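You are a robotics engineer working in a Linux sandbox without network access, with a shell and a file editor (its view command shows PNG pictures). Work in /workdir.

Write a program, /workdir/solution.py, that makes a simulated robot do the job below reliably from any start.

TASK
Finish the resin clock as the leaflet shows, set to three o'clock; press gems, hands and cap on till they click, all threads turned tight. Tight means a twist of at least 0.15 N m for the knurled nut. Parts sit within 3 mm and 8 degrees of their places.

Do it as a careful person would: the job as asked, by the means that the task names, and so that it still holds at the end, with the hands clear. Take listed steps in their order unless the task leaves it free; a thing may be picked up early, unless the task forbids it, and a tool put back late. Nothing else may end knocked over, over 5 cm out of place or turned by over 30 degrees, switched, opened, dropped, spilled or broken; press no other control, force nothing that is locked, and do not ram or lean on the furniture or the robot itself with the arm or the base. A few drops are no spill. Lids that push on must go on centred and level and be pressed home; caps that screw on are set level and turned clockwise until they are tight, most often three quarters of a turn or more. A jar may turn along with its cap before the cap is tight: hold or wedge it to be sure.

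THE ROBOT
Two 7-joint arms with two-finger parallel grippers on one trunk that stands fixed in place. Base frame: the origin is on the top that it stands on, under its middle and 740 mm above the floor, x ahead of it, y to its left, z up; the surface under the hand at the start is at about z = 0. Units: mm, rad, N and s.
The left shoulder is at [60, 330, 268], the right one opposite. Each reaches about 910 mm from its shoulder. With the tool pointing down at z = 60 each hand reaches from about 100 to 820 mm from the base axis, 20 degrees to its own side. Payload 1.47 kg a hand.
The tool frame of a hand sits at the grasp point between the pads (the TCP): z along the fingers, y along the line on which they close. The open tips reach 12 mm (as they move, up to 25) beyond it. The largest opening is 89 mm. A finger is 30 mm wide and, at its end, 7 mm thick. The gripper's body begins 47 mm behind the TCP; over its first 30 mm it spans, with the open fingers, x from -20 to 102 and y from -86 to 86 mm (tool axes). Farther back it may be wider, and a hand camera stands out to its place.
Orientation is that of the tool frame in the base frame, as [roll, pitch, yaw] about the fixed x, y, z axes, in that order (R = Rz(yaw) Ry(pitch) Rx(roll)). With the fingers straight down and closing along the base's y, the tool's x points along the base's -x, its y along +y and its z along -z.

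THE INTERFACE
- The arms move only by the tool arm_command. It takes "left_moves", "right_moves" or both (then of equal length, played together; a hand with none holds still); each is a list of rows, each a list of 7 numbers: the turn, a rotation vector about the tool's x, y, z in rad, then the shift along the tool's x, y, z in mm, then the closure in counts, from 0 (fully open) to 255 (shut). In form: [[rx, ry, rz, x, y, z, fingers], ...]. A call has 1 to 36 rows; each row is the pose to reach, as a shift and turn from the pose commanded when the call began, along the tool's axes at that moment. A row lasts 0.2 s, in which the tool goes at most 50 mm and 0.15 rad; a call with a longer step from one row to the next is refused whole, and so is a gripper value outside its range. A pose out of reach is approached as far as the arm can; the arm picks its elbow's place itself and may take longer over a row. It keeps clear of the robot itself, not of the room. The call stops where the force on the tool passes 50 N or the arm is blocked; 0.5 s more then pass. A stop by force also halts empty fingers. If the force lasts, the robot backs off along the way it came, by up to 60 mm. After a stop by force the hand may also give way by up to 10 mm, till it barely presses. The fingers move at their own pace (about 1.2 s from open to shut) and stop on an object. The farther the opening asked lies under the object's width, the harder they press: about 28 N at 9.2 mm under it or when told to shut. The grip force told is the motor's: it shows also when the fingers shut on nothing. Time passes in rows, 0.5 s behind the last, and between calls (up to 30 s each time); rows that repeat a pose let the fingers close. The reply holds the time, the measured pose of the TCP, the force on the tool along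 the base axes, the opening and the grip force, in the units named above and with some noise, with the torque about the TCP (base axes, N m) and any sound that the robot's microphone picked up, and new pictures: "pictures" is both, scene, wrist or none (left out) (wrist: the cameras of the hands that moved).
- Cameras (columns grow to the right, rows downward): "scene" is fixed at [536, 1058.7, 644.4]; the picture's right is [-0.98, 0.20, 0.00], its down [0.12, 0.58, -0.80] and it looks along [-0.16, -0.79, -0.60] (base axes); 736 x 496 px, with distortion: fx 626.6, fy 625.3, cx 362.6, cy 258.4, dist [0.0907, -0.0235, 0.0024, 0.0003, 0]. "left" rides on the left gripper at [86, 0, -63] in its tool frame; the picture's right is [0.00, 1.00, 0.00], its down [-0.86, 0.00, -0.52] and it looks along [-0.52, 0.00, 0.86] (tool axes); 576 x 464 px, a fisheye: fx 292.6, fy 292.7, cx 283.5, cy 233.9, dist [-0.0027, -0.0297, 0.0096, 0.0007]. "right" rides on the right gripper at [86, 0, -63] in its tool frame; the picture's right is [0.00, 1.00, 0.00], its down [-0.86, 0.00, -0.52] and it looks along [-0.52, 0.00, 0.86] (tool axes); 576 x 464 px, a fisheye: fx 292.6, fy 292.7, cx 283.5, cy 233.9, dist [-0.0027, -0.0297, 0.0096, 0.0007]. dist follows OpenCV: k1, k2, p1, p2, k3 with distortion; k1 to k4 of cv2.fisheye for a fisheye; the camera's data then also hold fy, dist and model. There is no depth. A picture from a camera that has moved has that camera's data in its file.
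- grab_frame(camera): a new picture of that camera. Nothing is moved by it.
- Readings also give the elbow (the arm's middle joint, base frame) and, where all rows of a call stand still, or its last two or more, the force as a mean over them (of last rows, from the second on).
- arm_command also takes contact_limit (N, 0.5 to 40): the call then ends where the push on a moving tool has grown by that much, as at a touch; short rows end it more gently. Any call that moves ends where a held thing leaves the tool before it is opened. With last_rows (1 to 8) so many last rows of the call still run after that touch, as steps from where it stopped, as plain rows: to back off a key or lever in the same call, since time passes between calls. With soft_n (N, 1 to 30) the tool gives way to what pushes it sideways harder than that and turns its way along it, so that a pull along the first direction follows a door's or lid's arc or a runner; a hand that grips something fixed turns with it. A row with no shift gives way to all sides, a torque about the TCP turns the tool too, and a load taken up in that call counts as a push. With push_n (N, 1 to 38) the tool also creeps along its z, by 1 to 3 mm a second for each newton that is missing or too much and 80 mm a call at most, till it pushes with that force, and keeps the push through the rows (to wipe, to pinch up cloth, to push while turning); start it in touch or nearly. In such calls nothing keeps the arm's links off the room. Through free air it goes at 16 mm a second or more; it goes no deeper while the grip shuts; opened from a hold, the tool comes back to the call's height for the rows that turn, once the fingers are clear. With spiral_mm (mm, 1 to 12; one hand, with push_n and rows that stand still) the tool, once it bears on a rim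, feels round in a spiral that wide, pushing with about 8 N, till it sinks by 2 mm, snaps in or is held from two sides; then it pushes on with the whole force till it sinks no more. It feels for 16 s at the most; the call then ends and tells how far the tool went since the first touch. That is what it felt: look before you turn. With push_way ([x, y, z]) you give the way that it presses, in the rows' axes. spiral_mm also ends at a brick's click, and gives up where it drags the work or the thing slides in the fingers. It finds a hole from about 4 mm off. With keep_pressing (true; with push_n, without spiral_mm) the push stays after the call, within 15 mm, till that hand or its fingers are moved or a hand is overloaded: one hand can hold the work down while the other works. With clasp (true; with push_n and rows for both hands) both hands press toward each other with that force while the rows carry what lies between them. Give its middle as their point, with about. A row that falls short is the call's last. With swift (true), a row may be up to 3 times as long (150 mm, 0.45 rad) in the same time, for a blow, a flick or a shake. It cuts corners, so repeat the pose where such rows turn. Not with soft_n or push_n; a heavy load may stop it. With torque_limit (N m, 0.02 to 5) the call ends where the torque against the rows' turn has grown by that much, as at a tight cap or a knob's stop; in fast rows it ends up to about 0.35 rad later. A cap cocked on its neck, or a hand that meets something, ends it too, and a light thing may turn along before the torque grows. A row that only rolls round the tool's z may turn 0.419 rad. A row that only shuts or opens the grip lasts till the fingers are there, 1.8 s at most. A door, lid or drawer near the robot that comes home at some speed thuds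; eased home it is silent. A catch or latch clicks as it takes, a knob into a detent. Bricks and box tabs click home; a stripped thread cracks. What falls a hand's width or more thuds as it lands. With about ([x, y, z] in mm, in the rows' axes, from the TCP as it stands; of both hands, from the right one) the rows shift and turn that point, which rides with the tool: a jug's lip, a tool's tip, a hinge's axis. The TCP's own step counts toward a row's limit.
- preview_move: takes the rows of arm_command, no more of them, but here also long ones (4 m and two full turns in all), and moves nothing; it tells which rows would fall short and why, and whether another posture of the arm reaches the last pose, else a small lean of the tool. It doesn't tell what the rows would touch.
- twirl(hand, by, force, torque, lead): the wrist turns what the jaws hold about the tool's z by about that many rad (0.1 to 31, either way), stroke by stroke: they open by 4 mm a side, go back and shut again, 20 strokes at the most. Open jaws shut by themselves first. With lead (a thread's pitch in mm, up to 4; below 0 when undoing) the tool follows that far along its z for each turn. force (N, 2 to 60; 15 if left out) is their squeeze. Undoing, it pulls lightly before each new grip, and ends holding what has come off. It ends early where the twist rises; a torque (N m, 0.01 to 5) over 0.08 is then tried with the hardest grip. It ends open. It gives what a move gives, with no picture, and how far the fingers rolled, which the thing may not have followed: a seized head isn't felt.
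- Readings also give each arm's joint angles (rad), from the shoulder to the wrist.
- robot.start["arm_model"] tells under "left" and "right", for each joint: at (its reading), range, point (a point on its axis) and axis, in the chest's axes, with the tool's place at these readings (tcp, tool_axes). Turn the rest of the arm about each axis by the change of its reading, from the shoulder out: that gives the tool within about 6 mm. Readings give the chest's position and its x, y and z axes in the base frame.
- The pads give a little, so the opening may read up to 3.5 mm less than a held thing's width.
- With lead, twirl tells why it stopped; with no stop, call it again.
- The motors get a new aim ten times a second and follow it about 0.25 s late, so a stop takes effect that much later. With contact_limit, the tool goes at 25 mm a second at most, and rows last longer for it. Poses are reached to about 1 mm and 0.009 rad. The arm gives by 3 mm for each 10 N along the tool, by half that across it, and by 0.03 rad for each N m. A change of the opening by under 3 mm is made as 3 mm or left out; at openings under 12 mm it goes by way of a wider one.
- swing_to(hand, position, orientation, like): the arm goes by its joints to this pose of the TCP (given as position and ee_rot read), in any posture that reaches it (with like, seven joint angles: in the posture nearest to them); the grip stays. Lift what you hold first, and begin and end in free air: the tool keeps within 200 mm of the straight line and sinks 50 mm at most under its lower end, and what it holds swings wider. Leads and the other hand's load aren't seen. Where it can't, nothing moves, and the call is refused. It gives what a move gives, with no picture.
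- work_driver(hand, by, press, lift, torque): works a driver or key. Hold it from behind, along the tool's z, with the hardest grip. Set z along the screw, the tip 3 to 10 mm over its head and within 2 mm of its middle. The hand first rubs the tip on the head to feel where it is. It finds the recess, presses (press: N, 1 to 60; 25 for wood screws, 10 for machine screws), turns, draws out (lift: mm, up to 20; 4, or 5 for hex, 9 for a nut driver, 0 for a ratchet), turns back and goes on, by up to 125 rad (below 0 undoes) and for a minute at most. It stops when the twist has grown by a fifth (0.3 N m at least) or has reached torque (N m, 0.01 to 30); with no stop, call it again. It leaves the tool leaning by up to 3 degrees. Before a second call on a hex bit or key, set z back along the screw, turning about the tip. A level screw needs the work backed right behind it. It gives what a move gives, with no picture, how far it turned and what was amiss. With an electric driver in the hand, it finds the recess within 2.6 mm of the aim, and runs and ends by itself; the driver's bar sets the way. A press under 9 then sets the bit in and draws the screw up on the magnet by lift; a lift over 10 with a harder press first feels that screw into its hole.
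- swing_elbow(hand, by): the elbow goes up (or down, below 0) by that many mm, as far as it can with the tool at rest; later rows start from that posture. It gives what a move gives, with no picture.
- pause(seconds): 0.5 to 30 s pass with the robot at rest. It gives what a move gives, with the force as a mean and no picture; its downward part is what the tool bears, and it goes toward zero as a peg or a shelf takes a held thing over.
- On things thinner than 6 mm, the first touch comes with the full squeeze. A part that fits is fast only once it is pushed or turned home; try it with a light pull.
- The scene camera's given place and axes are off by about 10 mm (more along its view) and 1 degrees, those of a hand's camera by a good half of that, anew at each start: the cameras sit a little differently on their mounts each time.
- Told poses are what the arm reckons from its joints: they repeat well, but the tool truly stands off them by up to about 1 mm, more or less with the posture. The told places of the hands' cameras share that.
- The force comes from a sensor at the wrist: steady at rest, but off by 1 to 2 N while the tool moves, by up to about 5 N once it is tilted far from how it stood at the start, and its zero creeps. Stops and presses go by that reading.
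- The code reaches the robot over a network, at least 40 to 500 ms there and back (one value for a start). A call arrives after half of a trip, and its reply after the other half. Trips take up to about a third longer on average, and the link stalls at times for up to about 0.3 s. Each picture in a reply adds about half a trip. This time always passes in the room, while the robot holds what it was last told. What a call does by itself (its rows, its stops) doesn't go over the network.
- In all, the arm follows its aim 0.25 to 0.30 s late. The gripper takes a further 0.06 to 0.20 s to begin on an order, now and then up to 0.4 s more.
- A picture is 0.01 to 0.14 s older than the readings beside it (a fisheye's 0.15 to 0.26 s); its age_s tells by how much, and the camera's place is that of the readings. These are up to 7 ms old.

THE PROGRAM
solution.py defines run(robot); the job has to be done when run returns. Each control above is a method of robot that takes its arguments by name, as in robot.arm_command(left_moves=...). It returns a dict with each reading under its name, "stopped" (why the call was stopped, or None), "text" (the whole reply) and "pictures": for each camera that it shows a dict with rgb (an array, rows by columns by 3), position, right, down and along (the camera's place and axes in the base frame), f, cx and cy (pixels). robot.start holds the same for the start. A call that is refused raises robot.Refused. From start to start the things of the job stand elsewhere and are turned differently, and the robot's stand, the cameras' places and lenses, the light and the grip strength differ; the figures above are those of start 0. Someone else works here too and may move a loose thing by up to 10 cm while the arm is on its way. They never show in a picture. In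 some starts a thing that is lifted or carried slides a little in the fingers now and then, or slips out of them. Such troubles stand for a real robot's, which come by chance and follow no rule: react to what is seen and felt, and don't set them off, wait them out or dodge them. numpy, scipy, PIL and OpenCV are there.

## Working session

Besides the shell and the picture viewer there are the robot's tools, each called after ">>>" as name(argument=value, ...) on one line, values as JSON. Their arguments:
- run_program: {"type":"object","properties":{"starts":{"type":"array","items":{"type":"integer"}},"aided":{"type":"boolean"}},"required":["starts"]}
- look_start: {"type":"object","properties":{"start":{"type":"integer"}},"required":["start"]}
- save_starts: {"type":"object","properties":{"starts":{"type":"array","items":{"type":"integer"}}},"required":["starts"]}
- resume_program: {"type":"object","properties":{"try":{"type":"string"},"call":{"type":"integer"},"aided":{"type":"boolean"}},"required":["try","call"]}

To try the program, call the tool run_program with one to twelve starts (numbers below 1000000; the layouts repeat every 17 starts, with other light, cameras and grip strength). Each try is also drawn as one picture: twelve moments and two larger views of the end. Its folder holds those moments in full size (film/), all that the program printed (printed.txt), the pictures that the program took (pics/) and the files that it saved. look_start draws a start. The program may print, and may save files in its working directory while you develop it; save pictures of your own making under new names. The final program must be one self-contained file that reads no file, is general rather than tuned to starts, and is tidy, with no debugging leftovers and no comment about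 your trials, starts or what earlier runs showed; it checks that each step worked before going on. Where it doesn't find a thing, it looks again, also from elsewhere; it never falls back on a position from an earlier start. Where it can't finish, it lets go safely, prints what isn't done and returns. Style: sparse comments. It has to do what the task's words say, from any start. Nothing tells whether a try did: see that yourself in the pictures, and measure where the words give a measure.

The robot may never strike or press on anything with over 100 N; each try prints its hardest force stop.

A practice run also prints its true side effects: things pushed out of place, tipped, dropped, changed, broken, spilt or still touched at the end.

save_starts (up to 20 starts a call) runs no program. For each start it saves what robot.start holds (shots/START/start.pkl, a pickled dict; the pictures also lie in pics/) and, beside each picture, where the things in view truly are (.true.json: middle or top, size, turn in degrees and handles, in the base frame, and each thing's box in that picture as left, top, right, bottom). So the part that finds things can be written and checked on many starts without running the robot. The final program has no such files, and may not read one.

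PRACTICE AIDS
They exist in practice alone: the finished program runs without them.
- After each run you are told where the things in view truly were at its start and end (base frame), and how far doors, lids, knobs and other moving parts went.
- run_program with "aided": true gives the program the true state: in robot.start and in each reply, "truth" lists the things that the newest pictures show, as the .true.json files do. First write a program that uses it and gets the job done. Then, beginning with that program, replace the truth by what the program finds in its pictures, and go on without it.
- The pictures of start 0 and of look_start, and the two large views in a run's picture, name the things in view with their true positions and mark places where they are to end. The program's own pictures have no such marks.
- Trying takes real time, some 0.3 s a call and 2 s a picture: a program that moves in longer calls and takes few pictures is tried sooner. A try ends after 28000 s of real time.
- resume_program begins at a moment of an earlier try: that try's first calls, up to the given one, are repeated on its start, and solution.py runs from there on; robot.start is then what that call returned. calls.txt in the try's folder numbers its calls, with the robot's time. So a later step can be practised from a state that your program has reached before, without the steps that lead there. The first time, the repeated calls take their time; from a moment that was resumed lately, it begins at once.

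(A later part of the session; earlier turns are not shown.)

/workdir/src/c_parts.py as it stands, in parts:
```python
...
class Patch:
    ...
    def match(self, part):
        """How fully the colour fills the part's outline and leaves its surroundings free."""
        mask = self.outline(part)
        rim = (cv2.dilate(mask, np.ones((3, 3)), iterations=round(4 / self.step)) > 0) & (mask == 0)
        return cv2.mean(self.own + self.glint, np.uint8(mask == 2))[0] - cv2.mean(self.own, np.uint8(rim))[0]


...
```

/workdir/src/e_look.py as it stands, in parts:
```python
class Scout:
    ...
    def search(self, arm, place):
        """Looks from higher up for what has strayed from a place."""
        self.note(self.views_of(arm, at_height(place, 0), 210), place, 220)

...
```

View /workdir/runs/024_start16/film.png

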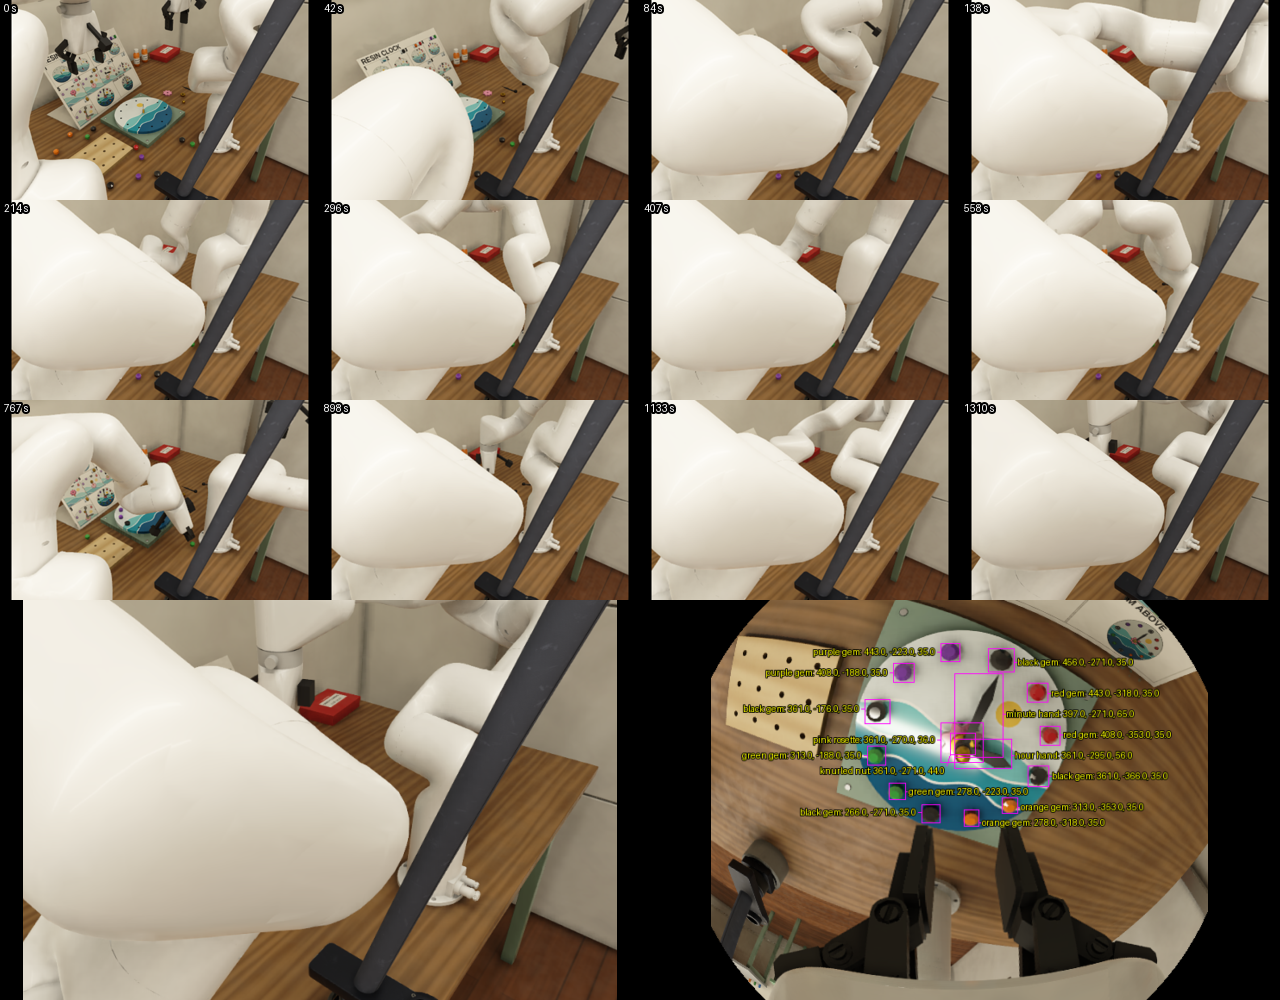

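```bash
cd /workdir; L=runs/024_start16/log.txt; n=$(grep -n "> mount.*rosette" $L | head -1 | cut -d: -f1); tail -n +$n $L | grep -v "pictures\|> choose\|> fetch\|< fetch\|> examine" | sed 's/^ *//' | cut -c1-210 | head -150
```

```text
> mount #414 r rosette
> insert #414 r rosette [ 359.6 -269.9   33.7] 
. #415 913 r   [ 364.5 -298.3  109.1] F [ 1.   0.2 -1.7] g 41.6
. #416 915 r   [ 358.7 -270.5   90.3] F [ 0.6  0.1 -1.6] g 41.6
. #417 916 r   [ 360.3 -270.1   81.6] F [ 0.6  0.  -1.5] g 41.6
. #418 917 r   [ 360.2 -270.4   81.6] F [ 0.4  0.3 -1.4] g 41.6
. #419 918 r   [ 359.5 -269.6   81.7] F [ 0.5  0.1 -1.6] g 41.6
. #420 923 r  {'contact_limit': 4.0} [ 360.1 -269.6   51.9] F [ 0.5 -0.1 -1.4] g 41.6 TOUCH
. #421 926 r  {'push_n': 12, 'spiral_mm': 4} [ 359.9 -269.2   33.6] F [ 0.3 -0.1 -0.6] g 41.6 the right tool went since the first touch: [-0.3, 0.3, -18.4] stopped in row 2 (right hand): it sank and bears again
< insert True [750s]
. #422 927 r   [ 360.  -269.3   33.5] F [ 0.4 -0.2 -1.3] g 54.8
. #423 929 r   [ 360.1 -269.8   64. ] F [ 0.4 -0.3 -1.5] g 54.8
> finish #423 r rosette [ 360.1 -269.2   35.9] True
> inspect #423 r rosette
. #424 930 r   [ 360.2 -269.3  105.7] F [ 0.5 -0.1 -1.6] g 54.8
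< inspect <rosette [ 359.8 -269.4   36. ] yaw 45 tilt 0 fl 32 m 0.86 s 1112 mg 0> [754s]
truth [('pink rosette', [361.0, -269.0, 36.0], 45.0, 0)]
< finish True [754s]
< mount True [754s]
> park #425 l
< park None [754s]
. #426 934 r   [ 340.8 -513.    57.3] F [ 0.3  0.1 -1.5] g 88.9
. #428 939 r   [ 338.8 -529.8   56.2] F [ 0.2  0.4 -1.4] g 88.9
< examine <nut [ 327.5 -519.     4.5] yaw 0 tilt 0 fl 0 m 0.75 s 588 mg 575> [760s]
truth [('knurled nut', [328.0, -519.0, 5.0], -10.0, 0)]
< choose <grip nut yaw 15 lean 0.00 swing 0.00 depth 1.2 tip [ 327.5 -519.     3.3] open 36> [761s]
> take #429 r <grip nut yaw 15 lean 0.00 swing 0.00 depth 1.2 tip [ 327.5 -519.     3.3] open 36>
. #430 946 r   [ 326.9 -519.4   84.3] F [ 0.3 -0.2 -1.2] g 35.6
. #431 947 r   [ 327.6 -519.2   58.9] F [ 0.8  0.  -1.6] g 35.6
. #433 950 r  {'contact_limit': 8} [ 328.8 -518.9   18.6] F [ 0.7 -0.2 -1.6] g 35.6
. #434 953 r  {'contact_limit': 5} [ 328.3 -518.9    3.5] F [ 0.8  0.1 -1.5] g 35.6
. #435 954 r   [ 328.3 -518.8    3.5] F [ 0.8  0.4 -1.3] g 22.4
. #436 956 r   [ 328.2 -519.2   28.6] F [ 0.5  0.  -1.9] g 22.0
< take True [771s]
> mount #436 r nut
> insert #436 r nut [ 359.8 -269.8   48. ] 
. #437 961 r   [ 352.5 -319.   109.3] F [ 0.4 -0.1 -1.8] g 22.0
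. #438 963 r   [ 360.3 -269.8   92. ] F [ 0.4  0.  -1.8] g 22.0
. #439 964 r   [ 359.7 -270.3   83.2] F [ 0.2  0.  -1.4] g 22.0
. #440 965 r   [ 359.5 -270.    82.9] F [ 0.4  0.1 -1.9] g 22.0
. #441 970 r  {'contact_limit': 4.0} [ 360.1 -270.4   50.6] F [ 0.7  0.  -2. ] g 22.0
. #442 972 r  {'contact_limit': 4.0} [ 358.7 -269.7   47.9] F [ 0.8 -0.1 -1.2] g 22.0 TOUCH
< insert True [788s]
> tighten #442 r
. #443 1021 r twirl {'by': 12.566370614359172, 'torque': 0.25, 'lead': 0.75} [ 360.1 -269.5   46.3] F [ 0.5 -0.1 -1.7] g 34.3 fingers rolled: 12.566
. #444 1022 r   [ 359.2 -270.1   46.2] F [ 0.4 -0.2 -1.6] g 34.3
. #445 1073 r twirl {'by': 12.566370614359172, 'torque': 0.25, 'lead': 0.75} [ 359.9 -269.4   44.2] F [ 0.6 -0.5 -1.4] g 34.3 fingers rolled: 12.566
. #446 1074 r   [ 359.2 -270.    45.2] F [ 0.3 -0.3 -1.4] g 34.3
. #447 1133 r twirl {'by': 12.566370614359172, 'torque': 0.25, 'lead': 0.75} [ 360.1 -270.1   42.3] F [ 0.6 -0.3 -1.8] g 34.3 fingers rolled: 11.903 stopped: the twist at the wrist rose to the torque asked for
< tighten True [963s]
. #448 1134 r   [ 360.1 -270.1   42.3] F [ 0.6 -0.3 -1.8] g 34.3
. #449 1135 r   [ 360.3 -269.6   72.7] F [ 0.5 -0.2 -1.7] g 34.3
> finish #449 r nut [ 358.8 -269.7   48.9] True
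> inspect #449 r nut
. #450 1137 r   [ 360.  -269.4  118.6] F [ 0.8 -0.3 -1.5] g 34.3
< inspect <nut [ 360.1 -268.3   49. ] yaw 0 tilt 0 fl 44 m 0.61 s 233 mg 0> [967s]
truth [('pink rosette', [360.0, -270.0, 36.0], 45.0, 0), ('knurled nut', [360.0, -270.0, 44.0], 171.0, 0)]
< finish True [967s]
< mount True [967s]
> park #451 l
< park None [967s]
. #452 1142 r   [ 314.8 -663.2   56.2] F [ 0.4 -0.5 -1.3] g 88.9
. #454 1146 r   [ 312.3 -681.2   56.5] F [ 0.9  0.  -1.6] g 88.9
< examine <hour hand [ 300.5 -670.2    4.5] yaw 213 tilt 0 fl 0 m 0.86 s 730 mg 609> [975s]
truth [('hour hand', [281.0, -684.0, 5.0], -145.0, 0)]
< choose <grip hour hand yaw 33 lean 0.00 swing 0.00 depth 2.0 tip [ 300.5 -670.2    2.5] open 28> [976s]
> take #455 r <grip hour hand yaw 33 lean 0.00 swing 0.00 depth 2.0 tip [ 300.5 -670.2    2.5] open 28>
. #456 1153 r   [ 300.5 -669.5   57.8] F [ 0.3 -0.5 -1.2] g 27.9
. #458 1156 r  {'contact_limit': 8} [ 300.2 -671.    18.4] F [ 0.5 -0.4 -1.4] g 27.5
. #459 1157 r   [ 301.  -670.1   18.1] F [ 0.2 -0.4 -1.7] g 27.5
. #460 1160 r  {'contact_limit': 5} [ 300.6 -670.9    2.8] F [ 0.5 -0.2 -1.4] g 27.5
. #461 1161 r   [ 300.4 -671.1    2.7] F [-0.1 -0.4 -1.5] g 27.5
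. #462 1162 r   [ 300.6 -669.5    2.6] F [ 0.5 -0.5 -1.7] g 27.5
. #463 1163 r   [ 300.6 -669.6    2.6] F [ 0.3 -0.5 -1.6] g 27.5
. #464 1164 r   [ 300.5 -671.     1.8] F [ 0.5 -0.6 -1.4] g 27.5
. #465 1165 r   [ 299.9 -669.9    2.7] F [ 0.5 -0.6 -1.4] g 27.9
. #466 1166 r   [ 301.  -670.8    2.6] F [ 0.6 -0.8 -1.5] g 27.5
. #467 1167 r   [ 301.2 -670.8    2.6] F [ 0.7 -0.7 -1.4] g 16.1
. #468 1168 r   [ 301.2 -669.9   27.1] F [ 0.4 -0.4 -1.7] g 16.1
< take True [989s]
> mount #468 r hour hand at 3
> insert #468 r hour hand at 3 [ 359.8 -269.6   53.6] 
. #469 1172 r   [ 360.3 -269.4   90.5] F [ 0.4 -0.5 -1.3] g 16.1
. #470 1173 r   [ 358.8 -270.3   82.7] F [ 0.4 -0.3 -1.6] g 16.1
. #471 1174 r   [ 360.2 -269.6   82.9] F [ 0.4 -0.2 -1.5] g 16.1
. #472 1178 r  {'contact_limit': 4.0} [ 360.3 -269.9   54.8] F [ 0.6 -0.6 -0.4] g 16.1 TOUCH
. #473 1180 r  {'push_n': 14} [ 360.7 -270.    53.7] F [-6.3 -2.  14. ] g 16.1 heard: snap
< insert True [1002s]
. #474 1182 r   [ 360.6 -269.9   53.7] F [ 0.7 -0.2 -1.6] g 27.9
. #475 1183 r   [ 360.1 -269.8   79.4] F [ 0.8 -0.4 -1.8] g 27.9
> finish #475 r hour hand at 3 [ 360.7 -270.2   55.6] True
> inspect #475 r hour hand at 3
. #476 1185 r   [ 359.3 -269.7  125.5] F [ 0.5 -0.3 -1.6] g 27.9
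< inspect <hour hand [ 361.6 -267.4   55.5] yaw 269 tilt 0 fl 51 m 0.81 s 607 mg 0> [1007s]
truth [('pink rosette', [361.0, -270.0, 36.0], 45.0, 0), ('knurled nut', [361.0, -270.0, 44.0], 171.0, 0), ('hour hand', [361.0, -294.0, 56.0], -90.0, 0)]
< finish True [1007s]
< mount True [1007s]
> park #477 l
< park None [1007s]
. #478 1190 r   [ 296.6 -600.7   57.4] F [ 0.7 -0.5 -1.6] g 88.9
. #480 1195 r   [ 311.7 -591.4   57.6] F [ 0.8 -0.5 -1.6] g 88.9
< examine <minute hand [ 297.1 -584.8    4.5] yaw 358 tilt 0 fl 0 m 0.83 s 810 mg 687> [1015s]
truth [('minute hand', [332.0, -586.0, 5.0], -93.0, 0)]
< choose <grip minute hand yaw 178 lean 0.00 swing 0.00 depth 2.0 tip [ 297.1 -584.8    2.5] open 28> [1016s]
> take #481 r <grip minute hand yaw 178 lean 0.00 swing 0.00 depth 2.0 tip [ 297.1 -584.8    2.5] open 28>
. #482 1200 r   [ 297.  -584.8   57. ] F [ 0.5 -0.1 -1.2] g 27.9
. #484 1203 r  {'contact_limit': 8} [ 297.9 -584.4   18.6] F [ 0.8 -0.4 -1.4] g 27.9
. #485 1204 r   [ 296.8 -585.    18.6] F [ 0.8 -0.5 -1.3] g 27.9
. #486 1207 r  {'contact_limit': 5} [ 297.  -585.6    2. ] F [ 1.  -0.1 -1.3] g 27.9
. #487 1207 r   [ 297.  -585.6    2.1] F [ 0.9  0.  -1.6] g 27.9
. #488 1208 r   [ 297.8 -584.6    3.4] F [ 0.5 -0.2 -1.5] g 27.9
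. #489 1209 r   [ 296.8 -584.7    2.7] F [ 0.8 -0.4 -1.1] g 27.9
. #490 1211 r   [ 296.8 -584.8    2.1] F [ 0.7 -0.4 -1.4] g 16.1
. #491 1212 r   [ 296.7 -584.2   27.5] F [ 0.8 -0.1 -1.4] g 16.1
< take True [1026s]
> mount #491 r minute hand at 12
> insert #491 r minute hand at 12 [ 359.6 -269.8   63.1] 
. #492 1216 r   [ 357.7 -269.7   90. ] F [ 0.9 -0.6 -1.5] g 16.1
. #493 1216 r   [ 359.7 -269.9   82.1] F [ 0.6 -0.3 -1.7] g 16.1
. #494 1218 r  {'contact_limit': 4.0} [ 360.2 -270.2   76. ] F [ 0.6  0.  -1.4] g 16.1 TOUCH
. #495 1226 r  {'push_n': 12, 'spiral_mm': 4} [ 360.3 -271.    63.6] F [ 0.7  0.2 -0.5] g 16.1 the right tool went since the first touch: [0.1, -1.8, 0.1] stopped in row 2 (right hand): it sank and bears again,
. #496 1228 r  {'push_n': 14} [ 361.  -270.5   63.2] F [-3.8 -1.  14.7] g 16.1
< insert True [1048s]
. #497 1230 r   [ 361.  -270.5   63.4] F [ 0.7 -0.1 -1.5] g 27.9
. #498 1231 r   [ 360.5 -271.4   87.8] F [ 0.5  0.  -1.8] g 27.9
> finish #498 r minute hand at 12 [ 361.3 -270.5   65.6] False
> inspect #498 r minute hand at 12
. #499 1232 r   [ 359.8 -269.5  135.7] F [ 0.6 -0.4 -1.7] g 27.9
< inspect <minute hand [ 362.1 -269.8   65.5] yaw 0 tilt 0 fl 61 m 0.75 s 678 mg 0> [1053s]
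truth [('pink rosette', [361.0, -270.0, 36.0], 45.0, 0), ('knurled nut', [360.0, -271.0, 44.0], 171.0, 0), ('hour hand', [361.0, -295.0, 56.0], -89.0, 0), ('minute hand', [396.0, -271.0, 63.0], -90.0, 5)]
> press #500 r minute hand at 12 [ 361.3 -270.5   65.6]
. #501 1236 r   [ 360.9 -270.7   81.9] F [ 0.7 -0.1 -1.4] g 7.9
. #502 1236 r   [ 360.8 -270.7   81.8] F [ 0.7 -0.1 -1.5] g 7.9
. #503 1237 r   [ 360.9 -270.7   81.9] F [ 0.8 -0.1 -1.3] g 7.9
. #504 1238 r   [ 361.9 -270.2   81.8] F [ 0.8  0.1 -1.4] g 7.9
. #505 1239 r   [ 362.  -271.3   82.2] F [ 1.  -0.1 -1.4] g 7.9
. #506 1240 r   [ 361.4 -270.4   82.2] F [ 0.7  0.1 -1.6] g 7.9
. #507 1243 r  {'contact_limit': 4.0} [ 361.4 -270.    70.8] F [ 1.  -0.2 -0.8] g 7.9 TOUCH
. #508 1244 r  {'push_n': 14} [ 362.  -270.    70.4] F [-3.7 -1.1 14.5] g 7.9
. #509 1246 r  {'push_n': 22} [ 361.4 -269.9   69.2] F [-6.9 -2.4 21.2] g 8.4 heard: snap
. #510 1247 r   [ 361.3 -270.1   69.5] F [ 0.6 -0.1 -0.6] g 7.9
. #511 1249 r   [ 361.2 -270.1   69.4] F [ 0.8  0.  -1.3] g 29.9
. #512 1250 r   [ 361.6 -270.2  100.1] F [ 0.8 -0.2 -1.9] g 29.9
< press True [1070s]
> inspect #512 r minute hand at 12
. #513 1252 r   [ 359.6 -270.3  134.9] F [ 0.6 -0.3 -1.8] g 29.9
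< inspect <minute hand [ 362.8 -271.    65.5] yaw 1 tilt 0 fl 61 m 0.73 s 704 mg 0> [1072s]
truth [('pink rosette', [361.0, -270.0, 36.0], 45.0, 0), ('knurled nut', [361.0, -271.0, 44.0], 171.0, 0), ('hour hand', [361.0, -295.0, 56.0], -89.0, 0), ('minute hand', [397.0, -271.0, 65.0], -90.0, 0)]
< finish True [1072s]
< mount True [1072s]
```

```bash
cd /workdir; cat > lg.py <<'E'
import sys,re,glob
# lg.py RUN START from to [all]
f=glob.glob(f'runs/{int(sys.argv[1]):03d}_start{sys.argv[2]}/log.txt')[0]
a,b=int(sys.argv[3]),int(sys.argv[4]); full=len(sys.argv)>5
n=0
for l in open(f):
    m=re.search(r'#(\d+)',l)
    if m: n=int(m.group(1))
    s=l.strip()
    if not a<=n<=b: continue
    if re.match(r'(> (choose|fetch|park|finish|inspect|insert)|< (park None \[|fetch|mount|finish))',s): continue
    if s.startswith('.') and not (full or 'stopped' in s or 'reach' in s): continue
    if 'pictures' in s and full and sys.argv[5]!='pics': continue
    s=re.sub(r' \[\d+s\]','',s); s=re.sub(r'\s+',' ',s).replace('[ ','[').replace(' ]',']').replace("'",'')
    s=s.replace('; the commanded pose is now the measured one','').replace('stopped in row','stop')
    print(s[:200])
E
python3 lg.py 24 16 520 544 all | tail -32; echo; python3 lg.py 24 12 240 275 all
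```

```text
. #521 1270 r {contact_limit: 8} [292.4 -471.4 18.2] F [1. 0. -1.7] g 26.0
. #522 1273 r {contact_limit: 5} [292.6 -471.5 2.8] F [1.1 -0.4 -1.7] g 26.0
. #523 1274 r [292.4 -471.5 2.7] F [0.8 0. -1.5] g 14.1
. #524 1276 r [292. -472.2 27.9] F [0.8 -0.4 -2.1] g 14.1
< take True
> mount #524 r cap
. #525 1281 r [346.3 -309.8 110.1] F [1. -0.1 -1.9] g 14.1
. #526 1283 r [359.6 -269.8 90.2] F [0.9 -0.1 -1.8] g 14.1
. #527 1284 r [359.8 -269.5 83.3] F [0.9 -0.1 -1.5] g 14.1
. #528 1285 r [359.6 -269.6 82.4] F [1. 0. -1.7] g 14.1
. #529 1287 r {contact_limit: 4.0} [360.3 -270.1 74.] F [1.7 -0.7 -1.3] g 14.1 TOUCH
. #530 1289 r {push_n: 14} [361.2 -270. 72.7] F [-2.4 -2.9 13.5] g 13.6
< insert True
. #531 1290 r [360.9 -269.9 72.8] F [1. 0.2 -1.7] g 25.5
. #532 1292 r [359.4 -270.5 96.7] F [1.1 -0.2 -1.6] g 25.5
. #533 1294 r [360. -269.8 146.5] F [1. -0.1 -2.] g 25.5
< inspect <cap [359.8 -270.5 76.] yaw 0 tilt 0 fl 70 m 0.72 s 144 mg 0>
truth [(pink rosette, [361.0, -270.0, 36.0], 45.0, 0), (knurled nut, [361.0, -271.0, 44.0], 171.0, 0)]
> press #534 r cap [361.3 -270. 76.]
. #535 1297 r [361.5 -269.9 94.8] F [1. 0. -1.5] g 0.0
. #536 1299 r {contact_limit: 4.0} [361.5 -269.7 83.5] F [0.7 -0.4 -0.5] g 0.0 TOUCH
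. #537 1301 r {push_n: 14} [362.3 -269.8 83.3] F [-3.5 -1.6 14.2] g 0.0
. #538 1303 r {push_n: 22} [362.5 -269.5 82.2] F [-5.2 -3.7 21.4] g 0.0 heard: snap
. #539 1304 r [361.3 -270.5 82.4] F [1. -0.4 -1.2] g 0.0
. #540 1305 r [361.2 -270.2 82.5] F [1.2 0.2 -1.6] g 29.9
. #541 1307 r [361.1 -270.2 113.] F [0.8 -0.1 -1.9] g 29.9
< press True
. #542 1308 r [359.8 -269.6 145.6] F [0.8 -0.1 -1.8] g 29.9
< inspect <cap [359.8 -270.1 76.] yaw 0 tilt 0 fl 70 m 0.69 s 130 mg 0>
truth [(pink rosette, [361.0, -270.0, 36.0], 45.0, 0), (knurled nut, [361.0, -271.0, 44.0], 171.0, 0)]
. #544 1310 r [359.1 -269.1 200.4] F [0.6 0.1 -1.7] g 29.9

. #241 518 r {contact_limit: 8} [136.4 -159.3 25.4] F [0.1 -0.3 1.] g 29.6
. #242 519 r [136.1 -158.9 26.6] F [0. -0.3 0.8] g 29.6
. #243 520 r [136.1 -159.9 25.6] F [-0.2 -0.3 0.7] g 29.6
. #244 523 r {contact_limit: 5} [136.2 -162.7 11.3] F [0. -0.3 0.8] g 29.6
. #245 524 r [136.2 -162.7 11.3] F [0. -0.2 1.] g 18.0
. #246 526 r [136.4 -162.4 35.6] F [0. -0.4 0.9] g 18.0
< take True
> mount #246 r red gem at 2
> find_hole #246 r 2
. #247 531 r [304.8 -124.2 109.3] F [0. -0.2 0.8] g 18.0
. #248 534 r [438.3 -251.6 74.5] F [-0.2 0. 0.7] g 18.0
< find_hole [467.8 -245. 32.]
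. #250 536 r [468.9 -244.2 55.4] F [-0.1 -0.5 1.] g 18.0
. #251 537 r [467.4 -245.5 47.2] F [0. -0.4 0.7] g 18.0
. #252 538 r [468.1 -245.2 47.1] F [-0.2 -0.3 0.9] g 18.0
. #253 540 r {contact_limit: 4.0} [468. -245.3 36.5] F [-0.5 -0.6 1.6] g 18.0 TOUCH
. #254 542 r {push_n: 14} [468.5 -244.8 36.3] F [-5. -1.7 13.6] g 18.0
< insert True
. #255 544 r [468.5 -244.8 36.5] F [0.1 -0.2 0.9] g 29.6
. #256 545 r [462.4 -246.4 60.9] F [0. -0.4 0.6] g 29.6
. #257 547 r [467.3 -243.6 106.6] F [0.4 -0.2 0.6] g 29.6
< inspect <red gem [467.6 -244.8 36.5] yaw 345 tilt 0 fl 24 m 0.76 s 310 mg 0>
truth [(red gem, [467.0, -244.0, 36.0], 66.0, 0)]
> press #258 r red gem at 2 [468.3 -244.9 37.5]
. #259 549 r [468.3 -245.5 56.6] F [-0.2 -0.3 0.3] g 0.0
. #260 550 r [468.8 -244.4 56.8] F [0. -0.5 0.6] g 0.0
. #261 551 r [468.2 -245.4 57.] F [-0.1 -0.4 0.4] g 0.0
. #262 552 r [468.9 -244.6 57.1] F [0.4 -0.4 0.6] g 0.0
. #263 552 r [468.8 -244.6 57.] F [0.2 -0.3 0.5] g 0.0
. #264 553 r [467.4 -244.6 56.8] F [-0.1 -0.3 0.5] g 0.0
. #265 554 r [468.4 -245.8 57.] F [-0.2 -0.3 0.5] g 0.0
. #266 557 r {contact_limit: 4.0} [468.2 -244.6 46.] F [0.1 -0.4 1.2] g 0.0 TOUCH
. #267 558 r {push_n: 14} [468.9 -244.3 45.8] F [-2.7 -1.4 12.6] g 0.0
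. #268 560 r {push_n: 22} [468.8 -244.2 44.5] F [-8.1 -4.8 24.] g 0.0 heard: snap
. #269 561 r [468.3 -244.5 44.9] F [0.1 -0.5 3.9] g 0.0
. #270 562 r [467.9 -244.6 44.3] F [-0.2 -0.3 0.6] g 29.9
. #271 564 r [468. -244.8 74.1] F [-0.3 -0.3 0.8] g 29.9
< press True
. #272 565 r [467.7 -243.8 106.5] F [0. -0.1 0.6] g 29.9
< inspect <red gem [468.3 -244.4 36.5] yaw 345 tilt 0 fl 24 m 0.75 s 309 mg 0>
truth [(red gem, [467.0, -244.0, 35.0], 67.0, 0)]
> examine #273 r <orange gem [186.2 81.1 12.5] yaw 0 tilt 0 fl 0 m 0.85 s 395 mg inf>
< examine None
> search #273 r [186.2 81.1 12.5]
. #274 571 r [329.1 19.5 165.4] F [-0.3 -0.3 0.5] g 88.1
. #275 573 r [296.7 81. 179.7] F [-0.1 -0.5 0.4] g 88.1
```

```bash
cd /workdir; python3 lg.py 24 12 1 26 all | cut -c1-120; echo; python3 lg.py 24 0 395 470 | cut -c1-170
```

```text
. #1 1 l [457.8 -57.3 320.] F [-0.1 -0.2 0.1] g 88.7
. #2 2 r [414.4 -489.2 320.3] F [-0.1 -0.4 0.1] g 88.7
> calibrate #2 l
. #3 8 r [37.5 -604.7 312.8] F [0.1 -0.1 0.3] g 88.7
. #4 10 r [-120.5 -544.6 300.6] F [-0.1 -0.3 -0.1] g 88.7
. #5 11 r swing_elbow {by: 200} [-120.5 -544.9 300.1] F [-0.1 -0.6 0.2] g 88.7
. #6 16 l [330.1 -184.8 319.7] F [0.2 0. 0.] g 88.7
. #7 21 l [330.8 -172.5 301.4] F [0. -0.1 -0.1] g 88.7
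. #8 22 l [330.6 -159.9 279.3] F [0.1 0.2 0.2] g 88.7
. #10 25 l [382. -209.5 139.3] F [0.1 0.2 -0.1] g 88.7
. #12 29 l [281.7 -109.6 139.9] F [0.1 0. 0.] g 88.7
. #14 34 l [380.9 -209.4 138.5] F [0.1 0.1 0.] g 88.7
. #16 38 l [282.3 -110. 140.2] F [0.2 0.1 0.] g 88.7
< calibrate 
> calibrate #17 r
. #18 43 l [155.5 66.1 300.1] F [0. 0.2 0.] g 88.7
. #19 45 l swing_elbow {by: 200} [155.8 66.3 299.9] F [-0.1 0. 0.] g 88.7
. #20 50 r [278.3 -490.7 295.7] F [0. -0.3 0.4] g 88.7
. #21 52 r [373.4 -218.5 279.7] F [-0.1 -0.7 0.4] g 88.7
. #23 55 r [423.8 -268.7 139.6] F [0.2 -0.3 0.6] g 88.7
. #25 59 r [324.2 -168.5 139.8] F [0. -0.1 0.1] g 88.7

< find_hole [508.2 218.2 32.]
< insert True
< inspect <purple gem [509.1 213.7 36.5] yaw 15 tilt 0 fl 24 m 0.81 s 331 mg 0>
truth [(purple gem, [510.0, 213.0, 36.0], -69.0, 0)]
> press #404 l purple gem at 10 [509.1 213.3 37.6]
< press True
< inspect <purple gem [509.5 213.2 36.5] yaw 15 tilt 0 fl 24 m 0.80 s 328 mg 0>
truth [(purple gem, [510.0, 213.0, 35.0], -68.0, 0)]
> examine #415 l <purple gem [626.3 209.5 12.5] yaw 0 tilt 0 fl 0 m 0.80 s 466 mg inf>
< examine <purple gem [625.5 209.5 12.5] yaw 0 tilt 0 fl 0 m 0.88 s 482 mg 175>
truth [(purple gem, [626.0, 209.0, 11.0], -168.0, 0)]
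< choose <grip purple gem yaw 30 lean 0.00 swing 0.00 depth 2.0 tip [625.5 209.5 10.5] open 30>
> take #419 l <grip purple gem yaw 30 lean 0.00 swing 0.00 depth 2.0 tip [625.5 209.5 10.5] open 30>
< take True
> mount #427 l purple gem at 11
> find_hole #427 l 11
< find_hole [508. 163.9 32.]
< insert True
< inspect <purple gem [508.4 163.6 36.5] yaw 345 tilt 0 fl 24 m 0.79 s 323 mg 0>
truth [(purple gem, [508.0, 164.0, 35.0], -33.0, 0)]
> examine #437 l <green gem [684.1 193.7 12.5] yaw 0 tilt 0 fl 0 m 0.92 s 485 mg inf>
< examine <green gem [684.2 193.4 12.5] yaw 0 tilt 0 fl 0 m 0.89 s 464 mg 199>
truth [(green gem, [684.0, 194.0, 11.0], -11.0, 0)]
< choose <grip green gem yaw 255 lean 0.00 swing 0.00 depth 2.0 tip [684.2 193.4 10.5] open 30>
> take #441 l <grip green gem yaw 255 lean 0.00 swing 0.00 depth 2.0 tip [684.2 193.4 10.5] open 30>
< take True
> mount #447 l green gem at 7
> find_hole #447 l 7
< find_hole [395.1 283.6 32.]
< insert True
< inspect <green gem [395. 283.5 36.5] yaw 105 tilt 0 fl 24 m 0.78 s 259 mg 0>
truth [(green gem, [395.0, 283.0, 35.0], -100.0, 0)]
> examine #457 l <green gem [479.3 340.3 12.5] yaw 0 tilt 0 fl 0 m 0.81 s 302 mg inf>
< examine <green gem [479.3 340.6 9.] yaw 273 tilt 90 fl 0 m 0.89 s 415 mg 76>
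truth [(green gem, [479.0, 343.0, 9.0], -178.0, 90)]
< choose None
< choose <grip green gem yaw 48 lean 0.00 swing 0.00 depth 2.0 tip [476.6 337.6 7.] open 30>
> take #461 l <grip green gem yaw 48 lean 0.00 swing 0.00 depth 2.0 tip [476.6 337.6 7.] open 30>
< take True
> set_down #468 l
```

```bash
cd /workdir; python3 lg.py 24 0 468 492 all | cut -c1-190; echo; python3 lg.py 24 6 395 440 all | cut -c1-190 | tail -52
```

```text
. #468 1023 l [477. 338.7 31.5] F [0.2 0.8 -0.5] g 20.1
< take True
> set_down #468 l
. #469 1028 l [430.4 468.1 109.7] F [0.4 0.5 -0.4] g 20.1
. #470 1033 l [381.1 604.4 109.9] F [0.3 0.8 -0.3] g 20.1
. #471 1034 l [378.5 611.1 26.8] F [0.5 0.1 -0.6] g 20.1
. #472 1035 l [378.7 611. 12.7] F [0.1 0.6 -0.4] g 20.1
. #473 1038 l {contact_limit: 2.5} [379.1 611.4 6.9] F [0.4 0.7 -0.1] g 19.8 TOUCH
. #474 1040 l [379.1 611.4 6.9] F [0.5 0.5 -0.4] g 31.5
. #475 1041 l [379.1 611.1 37.] F [0. 0.4 -0.7] g 31.5
< set_down None
> examine #475 l <green gem [382.4 610.9 9.] yaw 225 tilt 90 fl 0 m 0.00 s 0 mg 0>
. #476 1043 l [365.8 610.9 61.4] F [0.6 0.6 -0.3] g 88.9
. #478 1048 l [376.4 625.7 61.3] F [0.2 0.4 -0.3] g 88.9
< examine <green gem [382. 610.9 9.] yaw 222 tilt 90 fl 0 m 0.87 s 407 mg 76>
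truth [(green gem, [383.0, 613.0, 9.0], 133.0, 90)]
< choose <grip green gem yaw 222 lean 1.05 swing -1.57 depth 0.4 tip [384.8 613.5 14.9] open 30>
> take #479 l <grip green gem yaw 222 lean 1.05 swing -1.57 depth 0.4 tip [384.8 613.5 14.9] open 30>
< take False
> examine #479 l <green gem [382. 610.9 9.] yaw 222 tilt 90 fl 0 m 0.87 s 407 mg 76>
. #480 1050 l [375.7 625.5 61.3] F [-0.1 0.9 0.] g 88.9
. #482 1055 l [365.3 611.8 61.1] F [0.3 0.5 -0.2] g 88.9
< examine <green gem [382.1 611. 9.] yaw 222 tilt 90 fl 0 m 0.87 s 408 mg 72>
truth [(green gem, [383.0, 613.0, 9.0], 133.0, 90)]
< choose <grip green gem yaw 222 lean 1.05 swing -1.57 depth 0.4 tip [384.9 613.6 14.9] open 30>
> take #483 l <grip green gem yaw 222 lean 1.05 swing -1.57 depth 0.4 tip [384.9 613.6 14.9] open 30>
< take False
> examine #483 l <green gem [382.1 611. 9.] yaw 222 tilt 90 fl 0 m 0.87 s 408 mg 72>
. #484 1058 l [366.3 610.6 61.8] F [0.4 1. -0.6] g 88.9
. #486 1062 l [375.7 626.5 61.] F [0.3 0.6 -0.6] g 88.9
< examine <green gem [381.9 610.8 9.] yaw 224 tilt 90 fl 0 m 0.86 s 404 mg 76>
truth [(green gem, [383.0, 613.0, 9.0], 133.0, 90)]
< choose <grip green gem yaw 224 lean 1.05 swing -1.57 depth 0.4 tip [384.7 613.5 14.9] open 30>
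> take #487 l <grip green gem yaw 224 lean 1.05 swing -1.57 depth 0.4 tip [384.7 613.5 14.9] open 30>
< take False
> examine #487 l <green gem [381.9 610.8 9.] yaw 224 tilt 90 fl 0 m 0.86 s 404 mg 76>
. #488 1066 l [375.3 625.7 61.2] F [-0.1 0.7 -0.5] g 88.9
. #490 1070 l [365.7 610.7 61.] F [0.6 0.1 -0.8] g 88.9
< examine <green gem [381.9 610.8 9.] yaw 222 tilt 90 fl 0 m 0.87 s 402 mg 69>
truth [(green gem, [383.0, 613.0, 9.0], 133.0, 90)]
< choose <grip green gem yaw 222 lean 1.05 swing -1.57 depth 0.4 tip [384.7 613.4 14.9] open 30>
> take #491 l <grip green gem yaw 222 lean 1.05 swing -1.57 depth 0.4 tip [384.7 613.4 14.9] open 30>
< take False
> examine #491 l <green gem [381.9 610.8 9.] yaw 222 tilt 90 fl 0 m 0.87 s 402 mg 69>
. #492 1073 l [365.7 610.7 60.8] F [0.4 0.3 -0.7] g 88.9

. #405 864 r [490.8 101.5 64.7] F [-0.2 -0.1 0.1] g 88.3
< examine <green gem [505. 102.5 8.5] yaw 0 tilt 180 fl 0 m 0.92 s 442 mg 104>
truth [(green gem, [506.0, 102.0, 11.0], 122.0, 180)]
< choose None
< choose <grip green gem yaw 0 lean 0.00 swing 0.00 depth 2.0 tip [505. 102.5 6.5] open 30>
> take #406 r <grip green gem yaw 0 lean 0.00 swing 0.00 depth 2.0 tip [505. 102.5 6.5] open 30>
. #407 868 r [505.4 103.4 61.3] F [-0.1 0. -0.3] g 29.5
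. #409 871 r {contact_limit: 8} [505. 102.4 22.3] F [0.2 0.3 -0.3] g 29.5
. #410 874 r {contact_limit: 5} [504.5 102.5 6.6] F [-0.2 0. -0.5] g 29.5
. #411 876 r [504.4 102.5 6.5] F [0. 0.1 -0.6] g 18.1
. #412 877 r [505.3 102.4 31.7] F [0.3 -0.1 -0.8] g 18.1
< take True
> set_down #412 r
. #413 882 r [415.6 -222.8 110.] F [0. 0.2 -0.9] g 18.1
. #414 888 r [325. -565.6 107.4] F [0. 0. -0.8] g 18.1
. #415 891 r [288.3 -694.2 25.6] F [-0.3 0.2 -0.6] g 18.1
. #416 892 r [289.8 -695.9 12.6] F [-0.1 -0.1 -0.4] g 18.1
. #417 893 r [288.6 -695.7 12.4] F [0.2 0. -0.7] g 18.1
. #418 896 r {contact_limit: 2.5} [289.9 -695.7 6.8] F [0. -0.1 0.] g 18.1 TOUCH
. #419 897 r [289.2 -695.9 6.7] F [0.3 -0.2 -0.6] g 31.6
. #420 898 r [288.7 -695.5 36.9] F [0. 0.2 -0.7] g 31.6
< set_down None
> examine #420 r <green gem [289.7 -695.4 8.5] yaw 0 tilt 180 fl 0 m 0.00 s 0 mg 0>
. #421 901 r [273.9 -695.6 60.5] F [-0.6 -0.2 0.] g 88.1
. #423 906 r [283.2 -711. 61.9] F [0. -0.3 0.1] g 88.1
< examine <green gem [290.5 -696. 8.5] yaw 0 tilt 180 fl 0 m 0.92 s 456 mg 109>
truth [(green gem, [291.0, -696.0, 11.0], 122.0, 180)]
< choose None
< choose <grip green gem yaw 0 lean 0.00 swing 0.00 depth 2.0 tip [290.5 -696. 6.5] open 30>
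> take #424 r <grip green gem yaw 0 lean 0.00 swing 0.00 depth 2.0 tip [290.5 -696. 6.5] open 30>
. #425 912 r [290.8 -695.6 61.8] F [0.1 0.4 -0.6] g 29.5
. #427 915 r {contact_limit: 8} [290.8 -696.2 22.4] F [0.3 0.1 -0.3] g 29.5
. #428 918 r {contact_limit: 5} [290.8 -695.7 7.1] F [0. -0.1 -0.4] g 29.5
. #429 919 r [290.6 -695.7 6.9] F [0.2 0. -0.5] g 18.1
. #430 921 r [290.1 -695.3 31.2] F [0. 0.2 -0.9] g 18.1
< take True
> set_down #430 r
. #431 926 r [290.1 -695.4 110.7] F [0.3 0.1 -0.5] g 18.1
. #432 930 r [289.4 -695.4 26.7] F [-0.2 0.3 -0.8] g 18.1
. #433 931 r [290. -695.7 13.1] F [0.2 0.2 -0.5] g 18.1
. #434 934 r {contact_limit: 2.5} [289.9 -695.6 6.7] F [0.1 0.1 -0.1] g 18.1 TOUCH
. #435 936 r [289.9 -695.5 6.6] F [0.2 0.3 -0.4] g 31.6
. #436 937 r [289.7 -695.1 36.4] F [-0.2 0.1 -1.] g 31.6
< set_down None
> examine #436 r <green gem [289.7 -695.4 8.5] yaw 240 tilt 180 fl 0 m 0.00 s 0 mg 0>
. #437 940 r [295.5 -680.9 61.1] F [0.3 0.6 -1.] g 88.8
. #439 944 r [305.4 -695.4 60.7] F [0.6 0.3 -1.2] g 88.8
< examine <green gem [289.6 -696.3 8.5] yaw 0 tilt 180 fl 0 m 0.88 s 411 mg 89>
truth [(green gem, [290.0, -696.0, 11.0], 2.0, 180)]
< choose None
< choose <grip green gem yaw 0 lean 0.00 swing 0.00 depth 2.0 tip [289.6 -696.3 6.5] open 30>
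> take #440 r <grip green gem yaw 0 lean 0.00 swing 0.00 depth 2.0 tip [289.6 -696.3 6.5] open 30>
```

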